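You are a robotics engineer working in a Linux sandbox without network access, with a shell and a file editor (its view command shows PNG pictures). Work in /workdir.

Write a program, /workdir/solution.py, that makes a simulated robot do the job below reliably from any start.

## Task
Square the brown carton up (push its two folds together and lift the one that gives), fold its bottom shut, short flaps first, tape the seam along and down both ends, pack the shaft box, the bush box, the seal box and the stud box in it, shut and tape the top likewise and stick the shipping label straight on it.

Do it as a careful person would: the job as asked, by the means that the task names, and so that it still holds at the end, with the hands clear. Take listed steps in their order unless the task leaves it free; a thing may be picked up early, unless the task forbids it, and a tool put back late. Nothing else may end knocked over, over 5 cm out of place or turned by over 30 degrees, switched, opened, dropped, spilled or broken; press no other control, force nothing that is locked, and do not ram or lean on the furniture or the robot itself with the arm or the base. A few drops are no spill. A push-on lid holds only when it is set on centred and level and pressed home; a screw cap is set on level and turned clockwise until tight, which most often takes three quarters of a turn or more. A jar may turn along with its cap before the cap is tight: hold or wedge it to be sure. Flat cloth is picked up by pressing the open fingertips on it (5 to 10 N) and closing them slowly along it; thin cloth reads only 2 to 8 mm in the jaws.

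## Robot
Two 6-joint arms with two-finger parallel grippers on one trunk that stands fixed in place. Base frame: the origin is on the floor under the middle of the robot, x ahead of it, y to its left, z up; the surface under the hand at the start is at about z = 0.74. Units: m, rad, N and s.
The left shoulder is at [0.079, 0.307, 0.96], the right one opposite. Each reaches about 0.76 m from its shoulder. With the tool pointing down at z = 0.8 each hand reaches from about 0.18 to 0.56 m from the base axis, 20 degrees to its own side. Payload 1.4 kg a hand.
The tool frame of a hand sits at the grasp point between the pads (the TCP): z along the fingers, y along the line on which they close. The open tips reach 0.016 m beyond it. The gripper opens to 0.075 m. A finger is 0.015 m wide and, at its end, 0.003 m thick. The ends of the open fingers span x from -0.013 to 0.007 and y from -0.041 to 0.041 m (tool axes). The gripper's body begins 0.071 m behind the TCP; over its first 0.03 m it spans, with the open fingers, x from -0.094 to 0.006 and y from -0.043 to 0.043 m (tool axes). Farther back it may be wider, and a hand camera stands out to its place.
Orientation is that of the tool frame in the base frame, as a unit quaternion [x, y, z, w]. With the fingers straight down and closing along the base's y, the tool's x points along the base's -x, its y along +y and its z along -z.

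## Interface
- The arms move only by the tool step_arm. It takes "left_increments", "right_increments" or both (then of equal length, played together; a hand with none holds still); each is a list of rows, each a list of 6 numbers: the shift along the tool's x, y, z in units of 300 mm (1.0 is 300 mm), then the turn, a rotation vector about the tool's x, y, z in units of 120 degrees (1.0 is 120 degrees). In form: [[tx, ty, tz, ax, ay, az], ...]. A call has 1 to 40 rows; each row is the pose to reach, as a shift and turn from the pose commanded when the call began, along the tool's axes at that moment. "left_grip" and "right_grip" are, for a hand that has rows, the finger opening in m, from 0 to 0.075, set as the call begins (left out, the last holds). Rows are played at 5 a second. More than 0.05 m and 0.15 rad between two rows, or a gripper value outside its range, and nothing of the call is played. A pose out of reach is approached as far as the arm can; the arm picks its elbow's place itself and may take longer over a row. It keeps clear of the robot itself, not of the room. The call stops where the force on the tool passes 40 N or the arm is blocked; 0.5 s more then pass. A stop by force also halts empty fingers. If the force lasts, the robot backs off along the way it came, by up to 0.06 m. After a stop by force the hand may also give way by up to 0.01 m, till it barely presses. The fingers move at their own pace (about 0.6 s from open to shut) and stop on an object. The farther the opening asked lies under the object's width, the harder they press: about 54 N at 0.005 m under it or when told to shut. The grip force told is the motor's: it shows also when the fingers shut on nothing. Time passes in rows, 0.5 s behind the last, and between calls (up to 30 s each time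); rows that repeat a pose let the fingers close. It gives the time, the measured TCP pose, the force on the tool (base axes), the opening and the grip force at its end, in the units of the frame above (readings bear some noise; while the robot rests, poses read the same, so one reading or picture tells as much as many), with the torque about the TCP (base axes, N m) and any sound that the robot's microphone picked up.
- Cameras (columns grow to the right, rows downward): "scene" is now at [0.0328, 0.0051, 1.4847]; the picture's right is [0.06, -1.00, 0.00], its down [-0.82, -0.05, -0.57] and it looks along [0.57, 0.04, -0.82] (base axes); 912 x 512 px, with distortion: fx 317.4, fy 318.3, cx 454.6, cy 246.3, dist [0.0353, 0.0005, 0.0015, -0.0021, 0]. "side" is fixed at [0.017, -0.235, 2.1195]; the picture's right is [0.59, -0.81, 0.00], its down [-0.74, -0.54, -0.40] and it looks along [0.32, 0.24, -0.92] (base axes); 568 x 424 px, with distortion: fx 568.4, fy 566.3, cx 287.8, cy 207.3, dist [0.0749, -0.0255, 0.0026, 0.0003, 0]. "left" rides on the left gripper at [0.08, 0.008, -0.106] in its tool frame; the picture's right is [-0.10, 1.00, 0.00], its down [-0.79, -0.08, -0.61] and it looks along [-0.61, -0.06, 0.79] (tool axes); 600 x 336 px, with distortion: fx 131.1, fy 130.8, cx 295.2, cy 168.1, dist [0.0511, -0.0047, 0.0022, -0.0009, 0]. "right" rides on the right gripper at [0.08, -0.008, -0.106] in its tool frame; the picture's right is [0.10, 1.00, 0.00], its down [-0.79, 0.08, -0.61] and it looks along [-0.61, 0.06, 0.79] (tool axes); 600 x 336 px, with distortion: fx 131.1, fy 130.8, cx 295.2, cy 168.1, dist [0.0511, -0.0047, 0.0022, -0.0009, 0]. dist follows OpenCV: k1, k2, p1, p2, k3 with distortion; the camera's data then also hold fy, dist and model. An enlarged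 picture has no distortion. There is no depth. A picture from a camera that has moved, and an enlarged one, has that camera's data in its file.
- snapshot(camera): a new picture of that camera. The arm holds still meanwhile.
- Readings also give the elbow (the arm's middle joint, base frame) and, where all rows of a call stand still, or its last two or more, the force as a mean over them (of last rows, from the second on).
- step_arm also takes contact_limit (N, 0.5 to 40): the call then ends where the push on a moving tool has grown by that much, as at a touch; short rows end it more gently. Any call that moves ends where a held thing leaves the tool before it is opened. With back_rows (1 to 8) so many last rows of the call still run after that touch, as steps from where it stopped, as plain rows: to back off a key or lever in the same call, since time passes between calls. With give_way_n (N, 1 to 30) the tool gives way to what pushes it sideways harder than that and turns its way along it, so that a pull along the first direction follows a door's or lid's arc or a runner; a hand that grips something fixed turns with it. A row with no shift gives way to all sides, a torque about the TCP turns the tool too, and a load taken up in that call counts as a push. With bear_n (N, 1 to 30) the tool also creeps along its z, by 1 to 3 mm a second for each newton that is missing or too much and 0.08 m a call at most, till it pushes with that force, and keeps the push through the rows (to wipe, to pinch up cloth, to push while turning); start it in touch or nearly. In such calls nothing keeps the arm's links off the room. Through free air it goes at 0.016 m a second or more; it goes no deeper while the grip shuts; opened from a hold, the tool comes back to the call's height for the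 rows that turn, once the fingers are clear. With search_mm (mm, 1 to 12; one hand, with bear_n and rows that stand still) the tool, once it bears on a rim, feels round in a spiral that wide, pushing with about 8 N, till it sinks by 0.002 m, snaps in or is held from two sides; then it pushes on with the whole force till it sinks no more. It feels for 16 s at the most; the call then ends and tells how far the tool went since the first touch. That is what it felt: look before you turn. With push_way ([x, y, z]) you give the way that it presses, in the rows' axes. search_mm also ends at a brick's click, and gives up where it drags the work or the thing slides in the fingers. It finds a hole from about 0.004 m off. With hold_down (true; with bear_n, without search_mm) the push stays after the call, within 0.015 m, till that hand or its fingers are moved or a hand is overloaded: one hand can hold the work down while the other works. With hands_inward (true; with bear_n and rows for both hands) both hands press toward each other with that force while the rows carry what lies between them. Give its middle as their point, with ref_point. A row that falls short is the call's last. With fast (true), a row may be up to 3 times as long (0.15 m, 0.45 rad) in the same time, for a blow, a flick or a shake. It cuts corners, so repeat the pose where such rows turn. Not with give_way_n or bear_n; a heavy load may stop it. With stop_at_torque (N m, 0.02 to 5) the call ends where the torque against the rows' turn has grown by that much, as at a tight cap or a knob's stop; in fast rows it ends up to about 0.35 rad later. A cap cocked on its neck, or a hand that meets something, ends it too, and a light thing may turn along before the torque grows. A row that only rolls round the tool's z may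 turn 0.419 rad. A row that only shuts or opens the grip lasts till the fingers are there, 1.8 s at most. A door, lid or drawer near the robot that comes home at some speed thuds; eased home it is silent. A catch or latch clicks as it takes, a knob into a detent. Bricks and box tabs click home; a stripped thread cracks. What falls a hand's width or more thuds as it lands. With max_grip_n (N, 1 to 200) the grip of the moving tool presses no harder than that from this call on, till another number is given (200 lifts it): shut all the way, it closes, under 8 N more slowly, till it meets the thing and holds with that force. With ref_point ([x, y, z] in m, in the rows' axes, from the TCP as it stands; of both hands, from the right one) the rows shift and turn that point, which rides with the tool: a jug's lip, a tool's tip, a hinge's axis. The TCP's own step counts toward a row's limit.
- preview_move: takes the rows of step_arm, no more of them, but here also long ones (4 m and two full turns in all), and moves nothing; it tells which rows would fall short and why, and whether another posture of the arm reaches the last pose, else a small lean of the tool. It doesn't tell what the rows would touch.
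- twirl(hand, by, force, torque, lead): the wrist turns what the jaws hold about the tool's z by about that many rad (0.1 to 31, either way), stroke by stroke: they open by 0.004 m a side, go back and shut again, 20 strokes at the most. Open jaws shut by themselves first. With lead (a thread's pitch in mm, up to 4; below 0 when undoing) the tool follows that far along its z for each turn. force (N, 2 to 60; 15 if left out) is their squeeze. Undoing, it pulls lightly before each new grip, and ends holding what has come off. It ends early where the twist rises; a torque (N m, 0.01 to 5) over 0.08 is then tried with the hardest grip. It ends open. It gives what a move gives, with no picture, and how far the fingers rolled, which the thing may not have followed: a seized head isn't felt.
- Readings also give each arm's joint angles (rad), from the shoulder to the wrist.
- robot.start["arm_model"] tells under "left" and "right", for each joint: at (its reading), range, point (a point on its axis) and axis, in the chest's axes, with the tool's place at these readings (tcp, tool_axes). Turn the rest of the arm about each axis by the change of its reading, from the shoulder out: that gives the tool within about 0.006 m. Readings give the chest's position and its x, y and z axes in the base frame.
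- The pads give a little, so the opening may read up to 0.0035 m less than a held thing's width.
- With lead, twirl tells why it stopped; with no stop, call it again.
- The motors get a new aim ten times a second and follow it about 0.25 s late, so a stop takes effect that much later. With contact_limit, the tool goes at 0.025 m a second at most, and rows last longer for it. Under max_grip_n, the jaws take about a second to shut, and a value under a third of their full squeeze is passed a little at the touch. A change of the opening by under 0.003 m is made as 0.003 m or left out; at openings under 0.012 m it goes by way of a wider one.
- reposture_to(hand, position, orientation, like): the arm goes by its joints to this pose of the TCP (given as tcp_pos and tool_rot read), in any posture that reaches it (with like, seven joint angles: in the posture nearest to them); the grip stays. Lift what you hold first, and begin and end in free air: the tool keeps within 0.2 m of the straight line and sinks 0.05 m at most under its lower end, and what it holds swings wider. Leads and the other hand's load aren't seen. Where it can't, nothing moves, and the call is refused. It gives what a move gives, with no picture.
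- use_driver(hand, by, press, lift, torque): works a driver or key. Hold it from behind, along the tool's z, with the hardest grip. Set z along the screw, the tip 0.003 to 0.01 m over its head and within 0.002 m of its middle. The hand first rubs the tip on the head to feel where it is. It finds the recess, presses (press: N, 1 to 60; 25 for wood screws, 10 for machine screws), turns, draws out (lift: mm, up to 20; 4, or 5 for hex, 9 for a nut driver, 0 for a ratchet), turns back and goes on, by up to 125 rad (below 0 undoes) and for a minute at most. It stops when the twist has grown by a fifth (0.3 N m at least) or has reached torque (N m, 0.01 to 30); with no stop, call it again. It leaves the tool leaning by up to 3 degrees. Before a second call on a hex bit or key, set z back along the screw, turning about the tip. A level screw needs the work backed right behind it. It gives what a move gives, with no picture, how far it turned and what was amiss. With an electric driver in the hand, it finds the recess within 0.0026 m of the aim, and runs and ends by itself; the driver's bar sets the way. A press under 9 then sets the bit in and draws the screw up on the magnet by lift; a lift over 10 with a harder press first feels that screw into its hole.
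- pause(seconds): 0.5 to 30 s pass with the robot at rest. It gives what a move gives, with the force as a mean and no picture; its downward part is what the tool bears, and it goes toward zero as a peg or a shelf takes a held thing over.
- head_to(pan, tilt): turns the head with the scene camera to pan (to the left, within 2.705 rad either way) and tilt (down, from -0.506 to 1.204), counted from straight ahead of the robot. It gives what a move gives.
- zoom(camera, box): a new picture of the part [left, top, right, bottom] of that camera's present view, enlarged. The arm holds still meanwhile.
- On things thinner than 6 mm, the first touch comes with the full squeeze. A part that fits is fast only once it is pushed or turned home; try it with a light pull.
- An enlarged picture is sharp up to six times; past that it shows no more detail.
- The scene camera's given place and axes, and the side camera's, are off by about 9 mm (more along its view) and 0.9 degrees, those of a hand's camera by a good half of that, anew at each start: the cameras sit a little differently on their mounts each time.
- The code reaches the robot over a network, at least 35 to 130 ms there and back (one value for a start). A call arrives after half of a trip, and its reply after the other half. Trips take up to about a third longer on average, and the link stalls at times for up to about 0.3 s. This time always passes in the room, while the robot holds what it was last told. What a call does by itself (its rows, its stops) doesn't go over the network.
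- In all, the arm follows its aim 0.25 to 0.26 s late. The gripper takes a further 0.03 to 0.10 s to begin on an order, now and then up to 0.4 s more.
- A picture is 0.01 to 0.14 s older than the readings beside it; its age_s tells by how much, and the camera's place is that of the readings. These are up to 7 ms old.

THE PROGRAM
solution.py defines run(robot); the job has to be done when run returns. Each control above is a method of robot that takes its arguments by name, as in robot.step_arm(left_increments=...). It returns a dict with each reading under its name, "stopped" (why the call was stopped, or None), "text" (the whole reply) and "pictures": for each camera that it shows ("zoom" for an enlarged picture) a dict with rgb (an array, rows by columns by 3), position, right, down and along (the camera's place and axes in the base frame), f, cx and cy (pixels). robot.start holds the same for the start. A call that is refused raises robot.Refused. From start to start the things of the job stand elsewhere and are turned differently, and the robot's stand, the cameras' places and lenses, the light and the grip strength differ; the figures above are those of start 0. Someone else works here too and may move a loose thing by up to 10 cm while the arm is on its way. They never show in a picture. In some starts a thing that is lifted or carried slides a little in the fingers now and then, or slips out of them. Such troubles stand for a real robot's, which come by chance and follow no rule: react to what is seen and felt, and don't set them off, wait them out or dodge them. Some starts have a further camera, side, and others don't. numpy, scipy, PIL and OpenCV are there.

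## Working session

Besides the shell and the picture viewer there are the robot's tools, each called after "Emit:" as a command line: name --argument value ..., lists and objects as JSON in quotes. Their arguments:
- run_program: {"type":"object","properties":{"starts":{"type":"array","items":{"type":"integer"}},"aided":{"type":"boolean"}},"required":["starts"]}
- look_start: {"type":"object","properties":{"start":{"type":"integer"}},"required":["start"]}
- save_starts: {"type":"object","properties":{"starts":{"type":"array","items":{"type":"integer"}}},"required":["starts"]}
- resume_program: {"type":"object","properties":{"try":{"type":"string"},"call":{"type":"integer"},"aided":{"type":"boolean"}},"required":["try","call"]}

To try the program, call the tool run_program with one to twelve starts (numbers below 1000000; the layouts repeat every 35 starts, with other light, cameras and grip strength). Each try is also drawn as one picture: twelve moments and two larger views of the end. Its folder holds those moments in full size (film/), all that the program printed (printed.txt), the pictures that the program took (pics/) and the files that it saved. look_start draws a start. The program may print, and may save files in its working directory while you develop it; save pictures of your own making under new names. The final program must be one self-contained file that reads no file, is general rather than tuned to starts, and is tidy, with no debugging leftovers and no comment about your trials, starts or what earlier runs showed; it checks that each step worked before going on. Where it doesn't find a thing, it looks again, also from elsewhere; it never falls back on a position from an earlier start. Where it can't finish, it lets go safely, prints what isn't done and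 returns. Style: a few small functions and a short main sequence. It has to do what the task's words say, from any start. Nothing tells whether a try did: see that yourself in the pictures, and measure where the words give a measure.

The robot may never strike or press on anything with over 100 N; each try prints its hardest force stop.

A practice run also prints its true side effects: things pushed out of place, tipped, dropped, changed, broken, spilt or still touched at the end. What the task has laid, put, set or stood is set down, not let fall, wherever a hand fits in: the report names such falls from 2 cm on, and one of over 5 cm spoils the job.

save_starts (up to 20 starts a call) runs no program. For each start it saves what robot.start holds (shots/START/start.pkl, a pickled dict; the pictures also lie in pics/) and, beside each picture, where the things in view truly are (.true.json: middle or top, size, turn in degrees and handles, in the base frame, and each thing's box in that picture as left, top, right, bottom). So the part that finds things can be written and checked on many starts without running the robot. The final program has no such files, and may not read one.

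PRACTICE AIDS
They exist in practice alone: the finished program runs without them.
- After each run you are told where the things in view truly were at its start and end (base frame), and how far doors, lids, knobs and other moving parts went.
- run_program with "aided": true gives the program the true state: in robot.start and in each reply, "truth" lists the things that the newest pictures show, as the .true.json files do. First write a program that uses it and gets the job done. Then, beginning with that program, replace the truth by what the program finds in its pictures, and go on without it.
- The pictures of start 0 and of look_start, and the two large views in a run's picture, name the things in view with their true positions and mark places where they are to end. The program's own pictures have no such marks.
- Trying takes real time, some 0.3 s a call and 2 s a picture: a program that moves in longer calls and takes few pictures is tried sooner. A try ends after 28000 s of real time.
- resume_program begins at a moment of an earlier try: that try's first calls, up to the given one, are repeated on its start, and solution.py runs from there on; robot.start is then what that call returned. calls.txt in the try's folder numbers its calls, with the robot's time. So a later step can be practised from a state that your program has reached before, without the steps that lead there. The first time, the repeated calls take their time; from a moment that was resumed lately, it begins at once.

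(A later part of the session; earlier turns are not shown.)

Emit:
run_program --starts '[200,201,202,203,204,205,206,207,208,209,210,211]' --aided false

```text
start 200: the program ran to its end; ended at 1143 s after 628 calls; force stops 0; side effects: none; picture: runs/090_start200/film.png
truly, at the start (base frame, m): brown carton middle [0.394, 0.114, 0.742], turned -89.0 degrees; shaft box middle [0.53, 0.38, 0.765], turned 103.0 degrees; brown carton inside top [0.35, 0.113, 0.828], turned -89.0 degrees; bush box middle [0.416, 0.335, 0.757], turned 81.0 degrees; seal box middle [0.228, 0.384, 0.753], turned -143.0 degrees; stud box middle [0.368, 0.455, 0.754], turned -50.0 degrees; shipping label middle [0.344, -0.486, 0.815], turned -102.0 degrees; brown carton back bottom flap middle [0.304, -0.058, 0.752], turned to 0.0 degrees (shut 90.0, open 0.0); brown carton back wall middle [0.398, -0.056, 0.752], turned to 178.0 degrees (shut 90.0, open 0.0); brown carton front bottom flap middle [0.3, 0.112, 0.742], turned to 0.0 degrees (shut 90.0, open 0.0); brown carton left bottom flap middle [0.303, 0.147, 0.749], turned to 0.0 degrees (shut 90.0, open 0.0); brown carton back top flap middle [0.492, -0.054, 0.752], turned to 0.0 degrees (shut 90.0, open 0.0); brown carton left wall middle [0.393, 0.149, 0.749], turned to 2.0 degrees (shut 90.0, open 0.0); red tape gun middle [0.444, -0.251, 0.769], turned 19.0 degrees; brown carton front top flap middle [0.488, 0.116, 0.742], turned to 0.0 degrees (shut 90.0, open 0.0); brown carton left top flap middle [0.483, 0.151, 0.749], turned to 0.0 degrees (shut 90.0, open 0.0)
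truly, at the end (base frame, m): brown carton middle [0.373, -0.152, 0.876], turned -38.0 degrees; shaft box middle [0.575, 0.42, 0.765], turned 86.0 degrees; brown carton inside top [0.426, -0.083, 0.921], turned -38.0 degrees; bush box middle [0.598, 0.301, 0.757], turned -4.0 degrees; seal box middle [0.228, 0.384, 0.753], turned -143.0 degrees; stud box middle [0.327, 0.447, 0.754], turned -64.0 degrees; shipping label middle [0.344, -0.486, 0.815], turned -102.0 degrees; red tape gun middle [0.354, -0.614, 0.769], turned 167.0 degrees; label feeder middle [0.369, -0.491, 0.777], turned -102.0 degrees
truly, parts that move: brown carton back bottom flap turns from 90 (shut) to 0 (open) degrees: 0 at the start, -0.1 to 90.6 on the way, 53.4 at the end; brown carton back wall turns from 90 (shut) to 0 (open) degrees: 178 at the start, 45 to 178 on the way, 92.3 at the end; brown carton front bottom flap turns from 90 (shut) to 0 (open) degrees: 0 at the start, -1.7 to 13.6 on the way, -0.4 at the end; brown carton left bottom flap turns from 90 (shut) to 0 (open) degrees: 0 at the start, 0 to 158.3 on the way, 96.5 at the end; brown carton back top flap turns from 90 (shut) to 0 (open) degrees: 0 at the start, -0.8 to 17.5 on the way, 5.2 at the end; brown carton left wall turns from 90 (shut) to 0 (open) degrees: 2 at the start, 2 to 135 on the way, 87.7 at the end; brown carton front top flap turns from 90 (shut) to 0 (open) degrees: 0 at the start, -4.3 to 5.3 on the way, 1.5 at the end; brown carton left top flap turns from 90 (shut) to 0 (open) degrees: 0 at the start, 0 to 3.2 on the way, 1 at the end
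Once more: the long flaps would not stay down.
Once more: the long flaps would not stay down.

start 201: the program ran to its end; ended at 1386 s after 751 calls; force stops 0; side effects: none; picture: runs/090_start201/film.png
truly, at the start (base frame, m): shaft box middle [0.72, 0.479, 0.765], turned -133.0 degrees; brown carton inside top [0.49, 0.142, 0.828], turned -94.0 degrees; bush box middle [0.503, 0.427, 0.757], turned 168.0 degrees; seal box middle [0.584, 0.345, 0.753], turned -91.0 degrees; stud box middle [0.428, 0.355, 0.754], turned 12.0 degrees; shipping label middle [0.576, -0.399, 0.815], turned -98.0 degrees; brown carton back bottom flap middle [0.428, -0.024, 0.752], turned to 0.0 degrees (shut 90.0, open 0.0); brown carton right bottom flap middle [0.43, -0.059, 0.745], turned to -0.0 degrees (shut 90.0, open 0.0); brown carton front bottom flap middle [0.441, 0.146, 0.742], turned to 0.0 degrees (shut 90.0, open 0.0); brown carton back wall middle [0.522, -0.03, 0.752], turned to 178.0 degrees (shut 90.0, open 0.0); brown carton left bottom flap middle [0.447, 0.181, 0.749], turned to 0.0 degrees (shut 90.0, open 0.0); brown carton left wall middle [0.537, 0.174, 0.749], turned to 2.0 degrees (shut 90.0, open 0.0); brown carton back top flap middle [0.615, -0.037, 0.752], turned to 0.0 degrees (shut 90.0, open 0.0); red tape gun middle [0.545, -0.218, 0.769], turned 2.0 degrees; brown carton front top flap middle [0.628, 0.132, 0.742], turned to 0.0 degrees (shut 90.0, open 0.0); brown carton left top flap middle [0.627, 0.167, 0.749], turned to 0.0 degrees (shut 90.0, open 0.0)
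truly, at the end (base frame, m): brown carton middle [0.519, 0.088, 0.792], turned -60.0 degrees; shaft box middle [0.514, 0.006, 0.772], turned 112.0 degrees; brown carton inside top [0.444, 0.045, 0.748], turned -60.0 degrees; bush box middle [0.45, -0.03, 0.764], turned -60.0 degrees; seal box middle [0.435, 0.057, 0.759], turned -44.0 degrees; stud box middle [0.381, 0.034, 0.762], turned -48.0 degrees; shipping label middle [0.405, 0.019, 0.846], turned 29.0 degrees
truly, parts that move: brown carton back bottom flap turns from 90 (shut) to 0 (open) degrees: 0 at the start, -1.5 to 90.5 on the way, 90 at the end; brown carton right bottom flap turns from 90 (shut) to 0 (open) degrees: -0 at the start, -0 to 163.4 on the way, 89.7 at the end; brown carton front bottom flap turns from 90 (shut) to 0 (open) degrees: 0 at the start, -0.8 to 90.4 on the way, 90 at the end; brown carton back wall turns from 90 (shut) to 0 (open) degrees: 178 at the start, 47 to 178 on the way, 90.1 at the end; brown carton left bottom flap turns from 90 (shut) to 0 (open) degrees: 0 at the start, 0 to 157 on the way, 89.7 at the end; brown carton left wall turns from 90 (shut) to 0 (open) degrees: 2 at the start, 2 to 133 on the way, 89.9 at the end; brown carton back top flap turns from 90 (shut) to 0 (open) degrees: 0 at the start, -3.6 to 90.3 on the way, 90 at the end; brown carton front top flap turns from 90 (shut) to 0 (open) degrees: 0 at the start, -5.3 to 90.3 on the way, 90 at the end

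start 202: the program ran to its end; ended at 1573 s after 891 calls; force stops 1, the hardest at 40 N; side effects: sp label is still touched; picture: runs/090_start202/film.png
truly, at the start (base frame, m): shaft box middle [0.392, 0.535, 0.765], turned 113.0 degrees; brown carton inside top [0.45, 0.185, 0.828], turned -99.0 degrees; bush box middle [0.55, 0.394, 0.757], turned 161.0 degrees; seal box middle [0.676, 0.43, 0.753], turned 67.0 degrees; stud box middle [0.338, 0.366, 0.754], turned -103.0 degrees; shipping label middle [0.449, -0.386, 0.815], turned -121.0 degrees; brown carton back bottom flap middle [0.373, 0.026, 0.752], turned to 0.0 degrees (shut 90.0, open 0.0); brown carton back wall middle [0.466, 0.011, 0.752], turned to 178.0 degrees (shut 90.0, open 0.0); brown carton left bottom flap middle [0.411, 0.228, 0.749], turned to 0.0 degrees (shut 90.0, open 0.0); brown carton front bottom flap middle [0.401, 0.194, 0.742], turned to 0.0 degrees (shut 90.0, open 0.0); brown carton back top flap middle [0.558, -0.005, 0.752], turned to 0.0 degrees (shut 90.0, open 0.0); brown carton left wall middle [0.499, 0.213, 0.749], turned to 2.0 degrees (shut 90.0, open 0.0); red tape gun middle [0.505, -0.187, 0.769], turned -4.0 degrees; brown carton front top flap middle [0.586, 0.163, 0.742], turned to 0.0 degrees (shut 90.0, open 0.0); brown carton left top flap middle [0.588, 0.198, 0.749], turned to 0.0 degrees (shut 90.0, open 0.0)
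truly, at the end (base frame, m): brown carton middle [0.489, 0.13, 0.792], turned -28.0 degrees; shaft box middle [0.527, 0.055, 0.772], turned 148.0 degrees; brown carton inside top [0.449, 0.053, 0.748], turned -28.0 degrees; bush box middle [0.502, -0.01, 0.764], turned 149.0 degrees; seal box middle [0.423, 0.049, 0.759], turned 178.0 degrees; stud box middle [0.413, 0.001, 0.762], turned 162.0 degrees; shipping label middle [0.427, 0.006, 0.847], turned -115.0 degrees; brown carton back top flap middle [0.429, 0.014, 0.845], turned to 87.5 degrees (shut 90.0, open 0.0); brown carton left top flap middle [0.38, 0.089, 0.839], turned to 89.6 degrees (shut 90.0, open 0.0); brown carton back wall middle [0.409, -0.024, 0.792], turned to 90.2 degrees (shut 90.0, open 0.0); brown carton left wall middle [0.341, 0.109, 0.792], turned to 89.8 degrees (shut 90.0, open 0.0); brown carton front top flap middle [0.469, 0.091, 0.845], turned to 87.6 degrees (shut 90.0, open 0.0); brown carton left bottom flap middle [0.38, 0.089, 0.745], turned to 89.7 degrees (shut 90.0, open 0.0); brown carton back bottom flap middle [0.429, 0.014, 0.742], turned to 90.0 degrees (shut 90.0, open 0.0); brown carton right top flap middle [0.519, 0.016, 0.839], turned to 89.6 degrees (shut 90.0, open 0.0); brown carton front bottom flap middle [0.469, 0.091, 0.742], turned to 90.0 degrees (shut 90.0, open 0.0)
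truly, parts that move: brown carton back bottom flap turns from 90 (shut) to 0 (open) degrees: 0 at the start, 0 to 90.5 on the way, 90 at the end; brown carton back wall turns from 90 (shut) to 0 (open) degrees: 178 at the start, 45 to 178 on the way, 90.2 at the end; brown carton left bottom flap turns from 90 (shut) to 0 (open) degrees: 0 at the start, 0 to 155.1 on the way, 89.7 at the end; brown carton front bottom flap turns from 90 (shut) to 0 (open) degrees: 0 at the start, 0 to 90.4 on the way, 90 at the end; brown carton back top flap turns from 90 (shut) to 0 (open) degrees: 0 at the start, -2.8 to 90.3 on the way, 87.5 at the end; brown carton left wall turns from 90 (shut) to 0 (open) degrees: 2 at the start, 2 to 135 on the way, 89.8 at the end; brown carton front top flap turns from 90 (shut) to 0 (open) degrees: 0 at the start, -4.9 to 90.3 on the way, 87.6 at the end; brown carton left top flap turns from 90 (shut) to 0 (open) degrees: 0 at the start, -2.8 to 144 on the way, 89.6 at the end

start 203: the program ran to its end; ended at 1245 s after 661 calls; force stops 1, the hardest at 40 N; side effects: none; picture: runs/090_start203/film.png
truly, at the start (base frame, m): shaft box middle [0.616, 0.397, 0.765], turned -120.0 degrees; brown carton inside top [0.365, 0.195, 0.828], turned -90.0 degrees; bush box middle [0.611, 0.261, 0.757], turned 143.0 degrees; seal box middle [0.383, 0.426, 0.753], turned -17.0 degrees; stud box middle [0.33, 0.507, 0.754], turned 176.0 degrees; shipping label middle [0.365, -0.36, 0.815], turned -90.0 degrees; brown carton back bottom flap middle [0.316, 0.025, 0.752], turned to 0.0 degrees (shut 90.0, open 0.0); brown carton back wall middle [0.41, 0.025, 0.752], turned to 178.0 degrees (shut 90.0, open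 0.0); brown carton front bottom flap middle [0.316, 0.195, 0.742], turned to 0.0 degrees (shut 90.0, open 0.0); brown carton left bottom flap middle [0.32, 0.23, 0.749], turned to 0.0 degrees (shut 90.0, open 0.0); brown carton back top flap middle [0.504, 0.025, 0.752], turned to 0.0 degrees (shut 90.0, open 0.0); brown carton left wall middle [0.41, 0.23, 0.749], turned to 2.0 degrees (shut 90.0, open 0.0); red tape gun middle [0.429, -0.201, 0.769], turned 2.0 degrees; brown carton front top flap middle [0.504, 0.195, 0.742], turned to 0.0 degrees (shut 90.0, open 0.0); brown carton left top flap middle [0.5, 0.23, 0.749], turned to 0.0 degrees (shut 90.0, open 0.0); label feeder middle [0.391, -0.36, 0.777], turned -90.0 degrees
truly, at the end (base frame, m): brown carton middle [0.561, -0.204, 0.792], turned -110.0 degrees; shaft box middle [0.442, -0.24, 0.772], turned 70.0 degrees; bush box middle [0.393, -0.231, 0.764], turned 70.0 degrees; seal box middle [0.455, -0.162, 0.756], turned -110.0 degrees; stud box middle [0.428, -0.114, 0.761], turned 70.0 degrees; shipping label middle [0.365, -0.361, 0.815], turned -91.0 degrees; red tape gun middle [0.403, -0.507, 0.769], turned 180.0 degrees; label feeder middle [0.391, -0.361, 0.777], turned -91.0 degrees
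truly, parts that move: brown carton back bottom flap turns from 90 (shut) to 0 (open) degrees: 0 at the start, -0.3 to 90.4 on the way, 90 at the end; brown carton back wall turns from 90 (shut) to 0 (open) degrees: 178 at the start, 45 to 178 on the way, 92.2 at the end; brown carton front bottom flap turns from 90 (shut) to 0 (open) degrees: 0 at the start, -0.1 to 90.5 on the way, 90 at the end; brown carton left bottom flap turns from 90 (shut) to 0 (open) degrees: 0 at the start, 0 to 163.3 on the way, 89.7 at the end; brown carton back top flap turns from 90 (shut) to 0 (open) degrees: 0 at the start, -34.4 to 45.7 on the way, 24.4 at the end; brown carton left wall turns from 90 (shut) to 0 (open) degrees: 2 at the start, 2 to 135 on the way, 87.8 at the end; brown carton front top flap turns from 90 (shut) to 0 (open) degrees: 0 at the start, -14.5 to 4.3 on the way, 0.1 at the end; brown carton left top flap turns from 90 (shut) to 0 (open) degrees: 0 at the start, -55.2 to 31 on the way, -28.6 at the end
the bush box slipped from the fingers
the bush box slipped from the fingers
Once more: the short flaps would not stay in.
Once more: a place is out of reach.

start 204: the program ran to its end; ended at 1302 s after 742 calls; force stops 0; side effects: seal box was let fall 3 cm into its place; picture: runs/090_start204/film.png
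truly, at the start (base frame, m): shaft box middle [0.576, 0.411, 0.765], turned 103.0 degrees; brown carton inside top [0.478, 0.095, 0.828], turned -87.0 degrees; bush box middle [0.566, 0.298, 0.757], turned -175.0 degrees; seal box middle [0.444, 0.366, 0.753], turned 78.0 degrees; stud box middle [0.329, 0.347, 0.754], turned 72.0 degrees; shipping label middle [0.395, -0.511, 0.815], turned -58.0 degrees; brown carton back bottom flap middle [0.437, -0.077, 0.752], turned to 0.0 degrees (shut 90.0, open 0.0); brown carton front bottom flap middle [0.429, 0.092, 0.742], turned to 0.0 degrees (shut 90.0, open 0.0); brown carton left bottom flap middle [0.431, 0.128, 0.749], turned to 0.0 degrees (shut 90.0, open 0.0); brown carton back wall middle [0.531, -0.073, 0.752], turned to 178.0 degrees (shut 90.0, open 0.0); brown carton left wall middle [0.521, 0.132, 0.749], turned to 2.0 degrees (shut 90.0, open 0.0); red tape gun middle [0.447, -0.27, 0.769], turned 5.0 degrees; brown carton back top flap middle [0.624, -0.068, 0.752], turned to 0.0 degrees (shut 90.0, open 0.0); brown carton front top flap middle [0.616, 0.102, 0.742], turned to 0.0 degrees (shut 90.0, open 0.0); brown carton left top flap middle [0.61, 0.136, 0.749], turned to 0.0 degrees (shut 90.0, open 0.0)
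truly, at the end (base frame, m): brown carton middle [0.516, 0.092, 0.792], turned -58.0 degrees; shaft box middle [0.501, 0.029, 0.773], turned 121.0 degrees; brown carton inside top [0.442, 0.046, 0.748], turned -58.0 degrees; bush box middle [0.442, -0.023, 0.764], turned 119.0 degrees; seal box middle [0.453, 0.115, 0.76], turned 124.0 degrees; stud box middle [0.383, 0.093, 0.761], turned -61.0 degrees; shipping label middle [0.405, 0.021, 0.846], turned 30.0 degrees; label feeder middle [0.417, -0.498, 0.777], turned -58.0 degrees
truly, parts that move: brown carton back bottom flap turns from 90 (shut) to 0 (open) degrees: 0 at the start, -0.5 to 90.5 on the way, 90 at the end; brown carton front bottom flap turns from 90 (shut) to 0 (open) degrees: 0 at the start, 0 to 90.4 on the way, 90 at the end; brown carton left bottom flap turns from 90 (shut) to 0 (open) degrees: 0 at the start, 0 to 158.7 on the way, 89.7 at the end; brown carton back wall turns from 90 (shut) to 0 (open) degrees: 178 at the start, 45 to 178 on the way, 90.4 at the end; brown carton left wall turns from 90 (shut) to 0 (open) degrees: 2 at the start, 2 to 135 on the way, 89.6 at the end; brown carton back top flap turns from 90 (shut) to 0 (open) degrees: 0 at the start, -4.9 to 90.3 on the way, 90.1 at the end; brown carton front top flap turns from 90 (shut) to 0 (open) degrees: 0 at the start, -3.5 to 90.3 on the way, 90.2 at the end; brown carton left top flap turns from 90 (shut) to 0 (open) degrees: 0 at the start, -4.3 to 137.4 on the way, 89.9 at the end

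start 205: the program ran to its end; ended at 1417 s after 785 calls; force stops 0; side effects: none; picture: runs/090_start205/film.png
truly, at the start (base frame, m): shaft box middle [0.654, 0.459, 0.765], turned -24.0 degrees; brown carton inside top [0.384, 0.193, 0.828], turned -86.0 degrees; bush box middle [0.478, 0.417, 0.757], turned 154.0 degrees; seal box middle [0.654, 0.271, 0.753], turned 64.0 degrees; stud box middle [0.383, 0.38, 0.754], turned -67.0 degrees; shipping label middle [0.457, -0.391, 0.815], turned -94.0 degrees; brown carton back bottom flap middle [0.346, 0.021, 0.752], turned to 0.0 degrees (shut 90.0, open 0.0); brown carton back wall middle [0.44, 0.027, 0.752], turned to 178.0 degrees (shut 90.0, open 0.0); brown carton front bottom flap middle [0.335, 0.19, 0.742], turned to 0.0 degrees (shut 90.0, open 0.0); brown carton left bottom flap middle [0.336, 0.225, 0.749], turned to 0.0 degrees (shut 90.0, open 0.0); brown carton back top flap middle [0.533, 0.033, 0.752], turned to 0.0 degrees (shut 90.0, open 0.0); brown carton left wall middle [0.426, 0.231, 0.749], turned to 2.0 degrees (shut 90.0, open 0.0); brown carton front top flap middle [0.522, 0.203, 0.742], turned to 0.0 degrees (shut 90.0, open 0.0); red tape gun middle [0.519, -0.171, 0.769], turned -11.0 degrees; brown carton left top flap middle [0.516, 0.237, 0.749], turned to 0.0 degrees (shut 90.0, open 0.0)
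truly, at the end (base frame, m): brown carton middle [0.523, 0.106, 0.792], turned -41.0 degrees; shaft box middle [0.546, 0.025, 0.772], turned -45.0 degrees; brown carton inside top [0.466, 0.041, 0.748], turned -41.0 degrees; bush box middle [0.509, -0.041, 0.764], turned 139.0 degrees; seal box middle [0.464, 0.035, 0.756], turned 131.0 degrees; stud box middle [0.429, 0.005, 0.76], turned -41.0 degrees; shipping label middle [0.438, 0.004, 0.846], turned 48.0 degrees; label feeder middle [0.483, -0.392, 0.777], turned -94.0 degrees
truly, parts that move: brown carton back bottom flap turns from 90 (shut) to 0 (open) degrees: 0 at the start, -0.4 to 90.5 on the way, 90 at the end; brown carton back wall turns from 90 (shut) to 0 (open) degrees: 178 at the start, 45.5 to 178 on the way, 91.6 at the end; brown carton front bottom flap turns from 90 (shut) to 0 (open) degrees: 0 at the start, -0.3 to 90.3 on the way, 90 at the end; brown carton left bottom flap turns from 90 (shut) to 0 (open) degrees: 0 at the start, 0 to 150.1 on the way, 89.7 at the end; brown carton back top flap turns from 90 (shut) to 0 (open) degrees: 0 at the start, -5.6 to 90.3 on the way, 89 at the end; brown carton left wall turns from 90 (shut) to 0 (open) degrees: 2 at the start, 2 to 134.5 on the way, 88.4 at the end; brown carton front top flap turns from 90 (shut) to 0 (open) degrees: 0 at the start, -6.1 to 90.3 on the way, 89 at the end; brown carton left top flap turns from 90 (shut) to 0 (open) degrees: 0 at the start, -4.2 to 141.9 on the way, 89.7 at the end

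start 206: the program ran to its end; ended at 1282 s after 743 calls; force stops 0; side effects: none; picture: runs/090_start206/film.png
truly, at the start (base frame, m): brown carton middle [0.357, 0.168, 0.742], turned -90.0 degrees; shaft box middle [0.648, 0.315, 0.765], turned 13.0 degrees; brown carton inside top [0.313, 0.167, 0.828], turned -90.0 degrees; bush box middle [0.5, 0.406, 0.757], turned 10.0 degrees; seal box middle [0.57, 0.203, 0.753], turned 54.0 degrees; stud box middle [0.367, 0.39, 0.754], turned -4.0 degrees; shipping label middle [0.3, -0.462, 0.815], turned -118.0 degrees; brown carton back bottom flap middle [0.265, -0.003, 0.752], turned to 0.0 degrees (shut 90.0, open 0.0); brown carton back wall middle [0.359, -0.002, 0.752], turned to 178.0 degrees (shut 90.0, open 0.0); brown carton back top flap middle [0.452, -0.001, 0.752], turned to 0.0 degrees (shut 90.0, open 0.0); brown carton left wall middle [0.357, 0.203, 0.749], turned to 2.0 degrees (shut 90.0, open 0.0); brown carton front bottom flap middle [0.264, 0.167, 0.742], turned to 0.0 degrees (shut 90.0, open 0.0); brown carton left bottom flap middle [0.267, 0.202, 0.749], turned to 0.0 degrees (shut 90.0, open 0.0); brown carton left top flap middle [0.447, 0.204, 0.749], turned to 0.0 degrees (shut 90.0, open 0.0); brown carton front top flap middle [0.451, 0.168, 0.742], turned to 0.0 degrees (shut 90.0, open 0.0); red tape gun middle [0.48, -0.273, 0.769], turned 5.0 degrees
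truly, at the end (base frame, m): brown carton middle [0.521, 0.133, 0.792], turned -84.0 degrees; shaft box middle [0.48, 0.064, 0.772], turned -93.0 degrees; brown carton inside top [0.435, 0.124, 0.748], turned -84.0 degrees; bush box middle [0.406, 0.05, 0.764], turned -85.0 degrees; seal box middle [0.453, 0.173, 0.76], turned 94.0 degrees; stud box middle [0.392, 0.161, 0.761], turned -85.0 degrees; shipping label middle [0.394, 0.117, 0.845], turned 3.0 degrees; label feeder middle [0.323, -0.474, 0.777], turned -118.0 degrees
truly, parts that move: brown carton back bottom flap turns from 90 (shut) to 0 (open) degrees: 0 at the start, -1.7 to 90.5 on the way, 90 at the end; brown carton back wall turns from 90 (shut) to 0 (open) degrees: 178 at the start, 47.7 to 178 on the way, 90.5 at the end; brown carton back top flap turns from 90 (shut) to 0 (open) degrees: 0 at the start, -0.6 to 90.3 on the way, 90.2 at the end; brown carton left wall turns from 90 (shut) to 0 (open) degrees: 2 at the start, 2 to 132.3 on the way, 89.5 at the end; brown carton front bottom flap turns from 90 (shut) to 0 (open) degrees: 0 at the start, -1.5 to 90.5 on the way, 90 at the end; brown carton left bottom flap turns from 90 (shut) to 0 (open) degrees: 0 at the start, 0 to 162.1 on the way, 89.7 at the end; brown carton left top flap turns from 90 (shut) to 0 (open) degrees: 0 at the start, -6.2 to 137.1 on the way, 90 at the end; brown carton front top flap turns from 90 (shut) to 0 (open) degrees: 0 at the start, -5.2 to 90.3 on the way, 90.2 at the end

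start 207: the program ran to its end; ended at 1390 s after 815 calls; force stops 0; side effects: none; picture: runs/090_start207/film.png
truly, at the start (base frame, m): brown carton middle [0.36, 0.195, 0.742], turned -90.0 degrees; shaft box middle [0.541, 0.229, 0.765], turned 96.0 degrees; brown carton inside top [0.315, 0.195, 0.828], turned -90.0 degrees; bush box middle [0.572, 0.427, 0.757], turned 75.0 degrees; seal box middle [0.315, 0.433, 0.753], turned -105.0 degrees; stud box middle [0.237, 0.507, 0.754], turned -72.0 degrees; shipping label middle [0.315, -0.36, 0.815], turned -90.0 degrees; brown carton back bottom flap middle [0.266, 0.025, 0.752], turned to 0.0 degrees (shut 90.0, open 0.0); brown carton back wall middle [0.36, 0.025, 0.752], turned to 178.0 degrees (shut 90.0, open 0.0); brown carton front bottom flap middle [0.266, 0.195, 0.742], turned to 0.0 degrees (shut 90.0, open 0.0); brown carton back top flap middle [0.454, 0.025, 0.752], turned to 0.0 degrees (shut 90.0, open 0.0); brown carton left bottom flap middle [0.27, 0.23, 0.749], turned to 0.0 degrees (shut 90.0, open 0.0); brown carton left wall middle [0.36, 0.23, 0.749], turned to 2.0 degrees (shut 90.0, open 0.0); brown carton left top flap middle [0.45, 0.23, 0.749], turned to 0.0 degrees (shut 90.0, open 0.0); brown carton front top flap middle [0.454, 0.195, 0.742], turned to 0.0 degrees (shut 90.0, open 0.0); red tape gun middle [0.379, -0.201, 0.769], turned 2.0 degrees
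truly, at the end (base frame, m): brown carton middle [0.452, 0.129, 0.792], turned -8.0 degrees; shaft box middle [0.507, 0.077, 0.772], turned -15.0 degrees; brown carton inside top [0.44, 0.043, 0.748], turned -8.0 degrees; bush box middle [0.506, 0.003, 0.764], turned -9.0 degrees; seal box middle [0.418, 0.049, 0.759], turned -175.0 degrees; stud box middle [0.407, -0.008, 0.762], turned 7.0 degrees; shipping label middle [0.432, -0.003, 0.845], turned -98.0 degrees; label feeder middle [0.341, -0.36, 0.777], turned -90.0 degrees
truly, parts that move: brown carton back bottom flap turns from 90 (shut) to 0 (open) degrees: 0 at the start, 0 to 90.5 on the way, 90 at the end; brown carton back wall turns from 90 (shut) to 0 (open) degrees: 178 at the start, 45.1 to 178 on the way, 90.1 at the end; brown carton front bottom flap turns from 90 (shut) to 0 (open) degrees: 0 at the start, 0 to 90.4 on the way, 90 at the end; brown carton back top flap turns from 90 (shut) to 0 (open) degrees: 0 at the start, -1.8 to 90.3 on the way, 90.2 at the end; brown carton left bottom flap turns from 90 (shut) to 0 (open) degrees: 0 at the start, 0 to 156 on the way, 89.7 at the end; brown carton left wall turns from 90 (shut) to 0 (open) degrees: 2 at the start, 2 to 134.9 on the way, 89.9 at the end; brown carton left top flap turns from 90 (shut) to 0 (open) degrees: 0 at the start, -5.5 to 133.3 on the way, 89.9 at the end; brown carton front top flap turns from 90 (shut) to 0 (open) degrees: 0 at the start, -5.4 to 90.3 on the way, 90.1 at the end

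start 208: the program ran to its end; ended at 1345 s after 759 calls; force stops 0; side effects: none; picture: runs/090_start208/film.png
truly, at the start (base frame, m): shaft box middle [0.555, 0.318, 0.765], turned 157.0 degrees; brown carton inside top [0.473, 0.142, 0.828], turned -110.0 degrees; bush box middle [0.264, 0.23, 0.757], turned 143.0 degrees; seal box middle [0.392, 0.317, 0.753], turned -61.0 degrees; stud box middle [0.287, 0.332, 0.754], turned 115.0 degrees; shipping label middle [0.454, -0.544, 0.815], turned -94.0 degrees; brown carton back bottom flap middle [0.369, -0.001, 0.752], turned to 0.0 degrees (shut 90.0, open 0.0); brown carton back wall middle [0.457, -0.033, 0.752], turned to 178.0 degrees (shut 90.0, open 0.0); brown carton left bottom flap middle [0.443, 0.19, 0.749], turned to 0.0 degrees (shut 90.0, open 0.0); brown carton front bottom flap middle [0.427, 0.159, 0.742], turned to 0.0 degrees (shut 90.0, open 0.0); brown carton back top flap middle [0.545, -0.065, 0.752], turned to 0.0 degrees (shut 90.0, open 0.0); red tape gun middle [0.436, -0.314, 0.769], turned 7.0 degrees; brown carton left wall middle [0.527, 0.16, 0.749], turned to 2.0 degrees (shut 90.0, open 0.0); brown carton front top flap middle [0.603, 0.095, 0.742], turned to 0.0 degrees (shut 90.0, open 0.0); brown carton left top flap middle [0.612, 0.129, 0.749], turned to 0.0 degrees (shut 90.0, open 0.0)
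truly, at the end (base frame, m): brown carton middle [0.477, 0.075, 0.792], turned -48.0 degrees; shaft box middle [0.483, -0.001, 0.772], turned 124.0 degrees; brown carton inside top [0.412, 0.016, 0.748], turned -48.0 degrees; bush box middle [0.432, -0.055, 0.764], turned 131.0 degrees; seal box middle [0.411, 0.059, 0.76], turned 136.0 degrees; stud box middle [0.359, 0.018, 0.761], turned 133.0 degrees; shipping label middle [0.379, -0.012, 0.845], turned 42.0 degrees; label feeder middle [0.48, -0.545, 0.777], turned -94.0 degrees
truly, parts that move: brown carton back bottom flap turns from 90 (shut) to 0 (open) degrees: 0 at the start, 0 to 90.5 on the way, 90 at the end; brown carton back wall turns from 90 (shut) to 0 (open) degrees: 178 at the start, 45 to 178 on the way, 90.4 at the end; brown carton left bottom flap turns from 90 (shut) to 0 (open) degrees: 0 at the start, 0 to 158.8 on the way, 89.7 at the end; brown carton front bottom flap turns from 90 (shut) to 0 (open) degrees: 0 at the start, -0.2 to 90.4 on the way, 90 at the end; brown carton back top flap turns from 90 (shut) to 0 (open) degrees: 0 at the start, -0.5 to 90.3 on the way, 90.2 at the end; brown carton left wall turns from 90 (shut) to 0 (open) degrees: 2 at the start, 2 to 135 on the way, 89.6 at the end; brown carton front top flap turns from 90 (shut) to 0 (open) degrees: 0 at the start, -3.6 to 90.3 on the way, 90.2 at the end; brown carton left top flap turns from 90 (shut) to 0 (open) degrees: 0 at the start, -7.6 to 137.3 on the way, 89.9 at the end

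start 209: the program ran to its end; ended at 74 s after 50 calls; force stops 0; side effects: none; picture: runs/090_start209/film.png
truly, at the start (base frame, m): shaft box middle [0.573, 0.582, 0.765], turned 147.0 degrees; brown carton inside top [0.473, 0.244, 0.828], turned -88.0 degrees; bush box middle [0.428, 0.486, 0.757], turned -124.0 degrees; seal box middle [0.309, 0.415, 0.753], turned -13.0 degrees; stud box middle [0.33, 0.513, 0.754], turned 50.0 degrees; shipping label middle [0.47, -0.333, 0.815], turned -62.0 degrees; brown carton back bottom flap middle [0.428, 0.073, 0.752], turned to 0.0 degrees (shut 90.0, open 0.0); brown carton right bottom flap middle [0.433, 0.038, 0.745], turned to -0.0 degrees (shut 90.0, open 0.0); red tape gun middle [0.394, -0.146, 0.769], turned 0.0 degrees; brown carton back wall middle [0.522, 0.075, 0.752], turned to 178.0 degrees (shut 90.0, open 0.0); brown carton front bottom flap middle [0.423, 0.243, 0.742], turned to 0.0 degrees (shut 90.0, open 0.0); brown carton left bottom flap middle [0.426, 0.278, 0.749], turned to 0.0 degrees (shut 90.0, open 0.0); brown carton back top flap middle [0.616, 0.078, 0.752], turned to 0.0 degrees (shut 90.0, open 0.0); brown carton left wall middle [0.516, 0.28, 0.749], turned to 2.0 degrees (shut 90.0, open 0.0); label feeder middle [0.493, -0.321, 0.777], turned -62.0 degrees
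truly, at the end (base frame, m): brown carton middle [0.523, 0.248, 0.746], turned -89.0 degrees; shaft box middle [0.573, 0.582, 0.765], turned 147.0 degrees; brown carton inside top [0.479, 0.245, 0.833], turned -89.0 degrees; bush box middle [0.428, 0.486, 0.757], turned -124.0 degrees; seal box middle [0.309, 0.415, 0.753], turned -13.0 degrees; stud box middle [0.33, 0.513, 0.754], turned 50.0 degrees; shipping label middle [0.47, -0.333, 0.815], turned -62.0 degrees
truly, parts that move: brown carton back bottom flap turns from 90 (shut) to 0 (open) degrees: 0 at the start, 0 to 0.4 on the way, 0.4 at the end; brown carton right bottom flap turns from 90 (shut) to 0 (open) degrees: -0 at the start, -0 to -0 on the way, 0 at the end; brown carton back wall turns from 90 (shut) to 0 (open) degrees: 178 at the start, 178 to 178 on the way, 178 at the end; brown carton front bottom flap turns from 90 (shut) to 0 (open) degrees: 0 at the start, 0 to 0 on the way, -0 at the end; brown carton left bottom flap turns from 90 (shut) to 0 (open) degrees: 0 at the start, 0 to 0 on the way, 0 at the end; brown carton back top flap turns from 90 (shut) to 0 (open) degrees: 0 at the start, 0 to 0 on the way, -0 at the end; brown carton left wall turns from 90 (shut) to 0 (open) degrees: 2 at the start, 2 to 2 on the way, 2 at the end; brown carton front top flap turns from 90 (shut) to 0 (open) degrees: 0 at the start, 0 to 0 on the way, 0 at the end

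start 210: the program ran to its end; ended at 1566 s after 880 calls; force stops 1, the hardest at 40 N; side effects: spares carton back top is still touched; spares carton front top is still touched; sp gun is still touched; picture: runs/090_start210/film.png
truly, at the start (base frame, m): shaft box middle [0.715, 0.474, 0.765], turned -147.0 degrees; brown carton inside top [0.376, 0.18, 0.828], turned -67.0 degrees; bush box middle [0.51, 0.473, 0.757], turned -128.0 degrees; seal box middle [0.417, 0.452, 0.753], turned 148.0 degrees; stud box middle [0.338, 0.418, 0.754], turned -80.0 degrees; shipping label middle [0.44, -0.34, 0.815], turned -119.0 degrees; brown carton back bottom flap middle [0.396, 0.004, 0.752], turned to 0.0 degrees (shut 90.0, open 0.0); brown carton front bottom flap middle [0.33, 0.161, 0.742], turned to 0.0 degrees (shut 90.0, open 0.0); brown carton left bottom flap middle [0.32, 0.195, 0.749], turned to 0.0 degrees (shut 90.0, open 0.0); brown carton back wall middle [0.482, 0.04, 0.752], turned to 178.0 degrees (shut 90.0, open 0.0); brown carton left wall middle [0.403, 0.229, 0.749], turned to 2.0 degrees (shut 90.0, open 0.0); red tape gun middle [0.501, -0.158, 0.769], turned 14.0 degrees; brown carton back top flap middle [0.569, 0.076, 0.752], turned to 0.0 degrees (shut 90.0, open 0.0); brown carton left top flap middle [0.486, 0.264, 0.749], turned to 0.0 degrees (shut 90.0, open 0.0); brown carton front top flap middle [0.504, 0.233, 0.742], turned to 0.0 degrees (shut 90.0, open 0.0)
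truly, at the end (base frame, m): brown carton middle [0.523, 0.07, 0.792], turned -30.0 degrees; shaft box middle [0.529, -0.036, 0.772], turned 148.0 degrees; brown carton inside top [0.48, -0.005, 0.748], turned -30.0 degrees; bush box middle [0.512, -0.091, 0.764], turned 151.0 degrees; seal box middle [0.442, -0.041, 0.759], turned 172.0 degrees; stud box middle [0.439, -0.048, 0.786], turned -23.0 degrees; shipping label middle [0.44, -0.34, 0.815], turned -119.0 degrees; brown carton left top flap middle [0.413, 0.034, 0.839], turned to 90.0 degrees (shut 90.0, open 0.0); brown carton left wall middle [0.375, 0.055, 0.792], turned to 89.1 degrees (shut 90.0, open 0.0); red tape gun middle [0.582, -0.063, 1.004], turned -25.0 degrees; brown carton front top flap middle [0.501, 0.033, 0.843], turned to 90.3 degrees (shut 90.0, open 0.0); brown carton back top flap middle [0.46, -0.044, 0.843], turned to 90.3 degrees (shut 90.0, open 0.0); brown carton left bottom flap middle [0.413, 0.034, 0.745], turned to 89.7 degrees (shut 90.0, open 0.0); brown carton back wall middle [0.439, -0.081, 0.792], turned to 90.9 degrees (shut 90.0, open 0.0); brown carton front bottom flap middle [0.501, 0.033, 0.742], turned to 90.0 degrees (shut 90.0, open 0.0); brown carton back bottom flap middle [0.46, -0.044, 0.742], turned to 90.0 degrees (shut 90.0, open 0.0)
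truly, parts that move: brown carton back bottom flap turns from 90 (shut) to 0 (open) degrees: 0 at the start, 0 to 90.5 on the way, 90 at the end; brown carton front bottom flap turns from 90 (shut) to 0 (open) degrees: 0 at the start, 0 to 90.5 on the way, 90 at the end; brown carton left bottom flap turns from 90 (shut) to 0 (open) degrees: 0 at the start, 0 to 162.3 on the way, 89.7 at the end; brown carton back wall turns from 90 (shut) to 0 (open) degrees: 178 at the start, 45 to 178 on the way, 90.9 at the end; brown carton left wall turns from 90 (shut) to 0 (open) degrees: 2 at the start, 2 to 135 on the way, 89.1 at the end; brown carton back top flap turns from 90 (shut) to 0 (open) degrees: 0 at the start, -1.5 to 90.3 on the way, 90.3 at the end; brown carton left top flap turns from 90 (shut) to 0 (open) degrees: 0 at the start, -5.3 to 116.1 on the way, 90 at the end; brown carton front top flap turns from 90 (shut) to 0 (open) degrees: 0 at the start, -4.7 to 90.3 on the way, 90.3 at the end

start 211: the program ran to its end; ended at 1381 s after 784 calls; force stops 0; side effects: none; picture: runs/090_start211/film.png
truly, at the start (base frame, m): shaft box middle [0.628, 0.256, 0.765], turned 17.0 degrees; brown carton inside top [0.418, 0.046, 0.828], turned -92.0 degrees; bush box middle [0.725, 0.146, 0.757], turned -41.0 degrees; seal box middle [0.431, 0.351, 0.753], turned 72.0 degrees; stud box middle [0.412, 0.238, 0.754], turned 120.0 degrees; shipping label middle [0.54, -0.516, 0.815], turned -76.0 degrees; brown carton back bottom flap middle [0.363, -0.122, 0.752], turned to 0.0 degrees (shut 90.0, open 0.0); brown carton left bottom flap middle [0.374, 0.083, 0.749], turned to 0.0 degrees (shut 90.0, open 0.0); brown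 carton back wall middle [0.457, -0.125, 0.752], turned to 178.0 degrees (shut 90.0, open 0.0); brown carton front bottom flap middle [0.369, 0.048, 0.742], turned to 0.0 degrees (shut 90.0, open 0.0); brown carton left wall middle [0.464, 0.08, 0.749], turned to 2.0 degrees (shut 90.0, open 0.0); brown carton left top flap middle [0.553, 0.077, 0.749], turned to 0.0 degrees (shut 90.0, open 0.0); brown carton back top flap middle [0.55, -0.128, 0.752], turned to 0.0 degrees (shut 90.0, open 0.0); brown carton front top flap middle [0.556, 0.042, 0.742], turned to 0.0 degrees (shut 90.0, open 0.0); red tape gun middle [0.53, -0.33, 0.769], turned 7.0 degrees
truly, at the end (base frame, m): brown carton middle [0.523, 0.073, 0.792], turned -74.0 degrees; shaft box middle [0.495, 0.0, 0.772], turned -83.0 degrees; brown carton inside top [0.439, 0.05, 0.748], turned -74.0 degrees; bush box middle [0.423, -0.02, 0.764], turned -77.0 degrees; seal box middle [0.451, 0.088, 0.76], turned 110.0 degrees; stud box middle [0.398, 0.076, 0.761], turned -75.0 degrees; shipping label middle [0.395, 0.037, 0.845], turned 15.0 degrees
truly, parts that move: brown carton back bottom flap turns from 90 (shut) to 0 (open) degrees: 0 at the start, 0 to 90.4 on the way, 90 at the end; brown carton left bottom flap turns from 90 (shut) to 0 (open) degrees: 0 at the start, 0 to 161.7 on the way, 89.7 at the end; brown carton back wall turns from 90 (shut) to 0 (open) degrees: 178 at the start, 45 to 178 on the way, 90.4 at the end; brown carton front bottom flap turns from 90 (shut) to 0 (open) degrees: 0 at the start, 0 to 90.5 on the way, 90 at the end; brown carton left wall turns from 90 (shut) to 0 (open) degrees: 2 at the start, 2 to 135 on the way, 89.6 at the end; brown carton left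 top flap turns from 90 (shut) to 0 (open) degrees: 0 at the start, -8.1 to 137.4 on the way, 89.9 at the end; brown carton back top flap turns from 90 (shut) to 0 (open) degrees: 0 at the start, -0.6 to 90.3 on the way, 90.1 at the end; brown carton front top flap turns from 90 (shut) to 0 (open) degrees: 0 at the start, -2.6 to 90.3 on the way, 90.1 at the end
```

```bash
cd /workdir && for s in 200 201 202 203 204 205 206 207 208 209 210 211; do echo "--- $s"; grep -E "RETRY|STOP|REHOLD|LANDED|taped |NOT CUT|Trouble|Error|TIME CAP|^== (19|18|17|16)" runs/090_start$s/o.txt | cut -c1-170; grep "^== " runs/090_start$s/o.txt | tail -1; done
```

```text
--- 200
RETRY 377 the long flaps would not stay down None
RETRY 501 the long flaps would not stay down None
    raise Trouble('the long flaps would not stay down')
<run_path>.Trouble: the long flaps would not stay down
== 6 folding the long bottom flaps: call 200 t 368 cpu 44 real 1272
--- 201
  STOP 144 stopped in row 2 (left hand): the arm was blocked; the commanded pose is now the measured one []
taped 1 1 
taped shares (np.float64(0.997506234413965), np.float64(0.997506234413965))
taped 2 2 
taped shares (np.float64(0.997506234413965), np.float64(0.997506234413965))
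== 16 putting the tape gun back: call 647 t 1192 cpu 94 real 5022
== 17 sticking the label on: call 697 t 1291 cpu 100 real 5308
== 18 pressing the label down: call 729 t 1354 cpu 102 real 5586
== 19 end: call 738 t 1386 real 5675
== 19 end: call 738 t 1386 real 5675
--- 202
taped 1 1 
taped shares (np.float64(0.997506234413965), np.float64(0.997506234413965))
  STOP 604 stopped in row 8 (right hand): the force on the tool passed its limit at 40 N (the readings are from []
taped 2 2 
taped shares (np.float64(0.997506234413965), np.float64(0.997506234413965))
== 16 putting the tape gun back: call 779 t 1360 cpu 109 real 5592
== 17 sticking the label on: call 829 t 1452 cpu 114 real 5852
== 18 pressing the label down: call 875 t 1545 cpu 119 real 6153
TIME CAP
== 18 pressing the label down: call 875 t 1545 cpu 119 real 6153
--- 203
  STOP 83 stopped in row 5 (left hand): the held thing left the tool; the commanded pose is now the measured o []
  STOP 95 stopped in row 7 (left hand): the held thing left the tool; the commanded pose is now the measured o []
taped 1 1 
taped shares (np.float64(0.997506234413965), np.float64(0.997506234413965))
RETRY 610 the short flaps would not stay in None
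  STOP 628 stopped in row 1 (left hand): the force on the tool passed its limit at 40 N (the readings are from  []
RETRY 658 a place is out of reach None
    raise Trouble('a place is out of reach')
<run_path>.Trouble: a place is out of reach
== 13 folding the short top flaps: call 483 t 836 cpu 84 real 3226
--- 204
taped 2 1 
taped shares (np.float64(0.997506234413965), np.float64(0.997506234413965))
taped 2 2 
taped shares (np.float64(0.997506234413965), np.float64(0.997506234413965))
== 16 putting the tape gun back: call 645 t 1123 cpu 100 real 4729
== 17 sticking the label on: call 697 t 1214 cpu 105 real 5023
== 18 pressing the label down: call 728 t 1270 cpu 108 real 5241
== 19 end: call 737 t 1302 real 5311
== 19 end: call 737 t 1302 real 5311
--- 205
  STOP 161 stopped in row 2 (left hand): the arm was blocked; the commanded pose is now the measured one []
taped 1 1 
taped shares (np.float64(0.997506234413965), np.float64(0.997506234413965))
taped 2 2 
taped shares (np.float64(0.997506234413965), np.float64(0.997506234413965))
== 16 putting the tape gun back: call 664 t 1191 cpu 94 real 4971
== 17 sticking the label on: call 713 t 1284 cpu 99 real 5245
== 18 pressing the label down: call 763 t 1383 cpu 105 real 5630
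== 19 end: call 772 t 1416 real 5715
== 19 end: call 772 t 1416 real 5715
--- 206
taped 1 1 
taped shares (np.float64(0.997506234413965), np.float64(0.997506234413965))
taped 2 2 
taped shares (np.float64(0.997506234413965), np.float64(0.997506234413965))
== 16 putting the tape gun back: call 614 t 1064 cpu 86 real 4463
== 17 sticking the label on: call 664 t 1149 cpu 91 real 4762
== 18 pressing the label down: call 723 t 1250 cpu 96 real 5207
== 19 end: call 732 t 1282 real 5279
== 19 end: call 732 t 1282 real 5279
--- 207
  STOP 160 stopped in row 2 (left hand): the arm was blocked (forearm on something outside); the commanded pose []
taped 1 1 
taped shares (np.float64(0.997506234413965), np.float64(0.997506234413965))
taped 2 2 
taped shares (np.float64(0.997506234413965), np.float64(0.997506234413965))
== 16 putting the tape gun back: call 694 t 1162 cpu 98 real 4883
== 17 sticking the label on: call 743 t 1248 cpu 104 real 5165
== 18 pressing the label down: call 803 t 1357 cpu 110 real 5564
== 19 end: call 812 t 1390 real 5659
== 19 end: call 812 t 1390 real 5659
--- 208
  STOP 293 None ['row 6 (row 6: the arm would meet the other arm; short by 0.016 m and 0.0 rad)']
  STOP 295 None ['row 1 (row 1: the arm would meet the other arm; short by 0.027 m and 0.105 rad)']
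taped 1 1 
taped shares (np.float64(0.997506234413965), np.float64(0.997506234413965))
taped 2 2 
taped shares (np.float64(0.997506234413965), np.float64(0.997506234413965))
== 16 putting the tape gun back: call 656 t 1163 cpu 107 real 4886
== 17 sticking the label on: call 691 t 1223 cpu 112 real 5093
== 18 pressing the label down: call 739 t 1313 cpu 116 real 5412
== 19 end: call 748 t 1345 real 5506
== 19 end: call 748 t 1345 real 5506
--- 209
LANDED gun 0 0.042100000000000026
TypeError: Rig.insist() missing 1 required positional argument: 'step'
== 1 readying the tape gun: call 22 t 12 cpu 6 real 71
--- 210
REHOLD [-0.092 68.814 47.649 24.436 -6.019]
taped 1 1 
taped shares (np.float64(0.997506234413965), np.float64(0.997506234413965))
  STOP 688 stopped in row 10 (right hand): the force on the tool passed its limit at 40 N (the readings are fro []
  STOP 747 None ["row 1 (row 1: the arm can't take that pose from this posture; short by 0.0 m and 0.087 rad)"]
TIME CAP
== 15 taping the top: call 844 t 1512 cpu 111 real 5978
--- 211
taped 2 1 
taped shares (np.float64(0.997506234413965), np.float64(0.997506234413965))
taped 3 2 
taped shares (np.float64(0.997506234413965), np.float64(0.997506234413965))
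== 16 putting the tape gun back: call 668 t 1169 cpu 99 real 4791
  STOP 699 None ["row 1 (row 1: the arm can't take that pose from this posture; short by 0.0 m and 0.052 rad)"]
== 17 sticking the label on: call 719 t 1263 cpu 105 real 5090
== 18 pressing the label down: call 766 t 1350 cpu 108 real 5377
== 19 end: call 775 t 1381 real 5456
== 19 end: call 775 t 1381 real 5456
```

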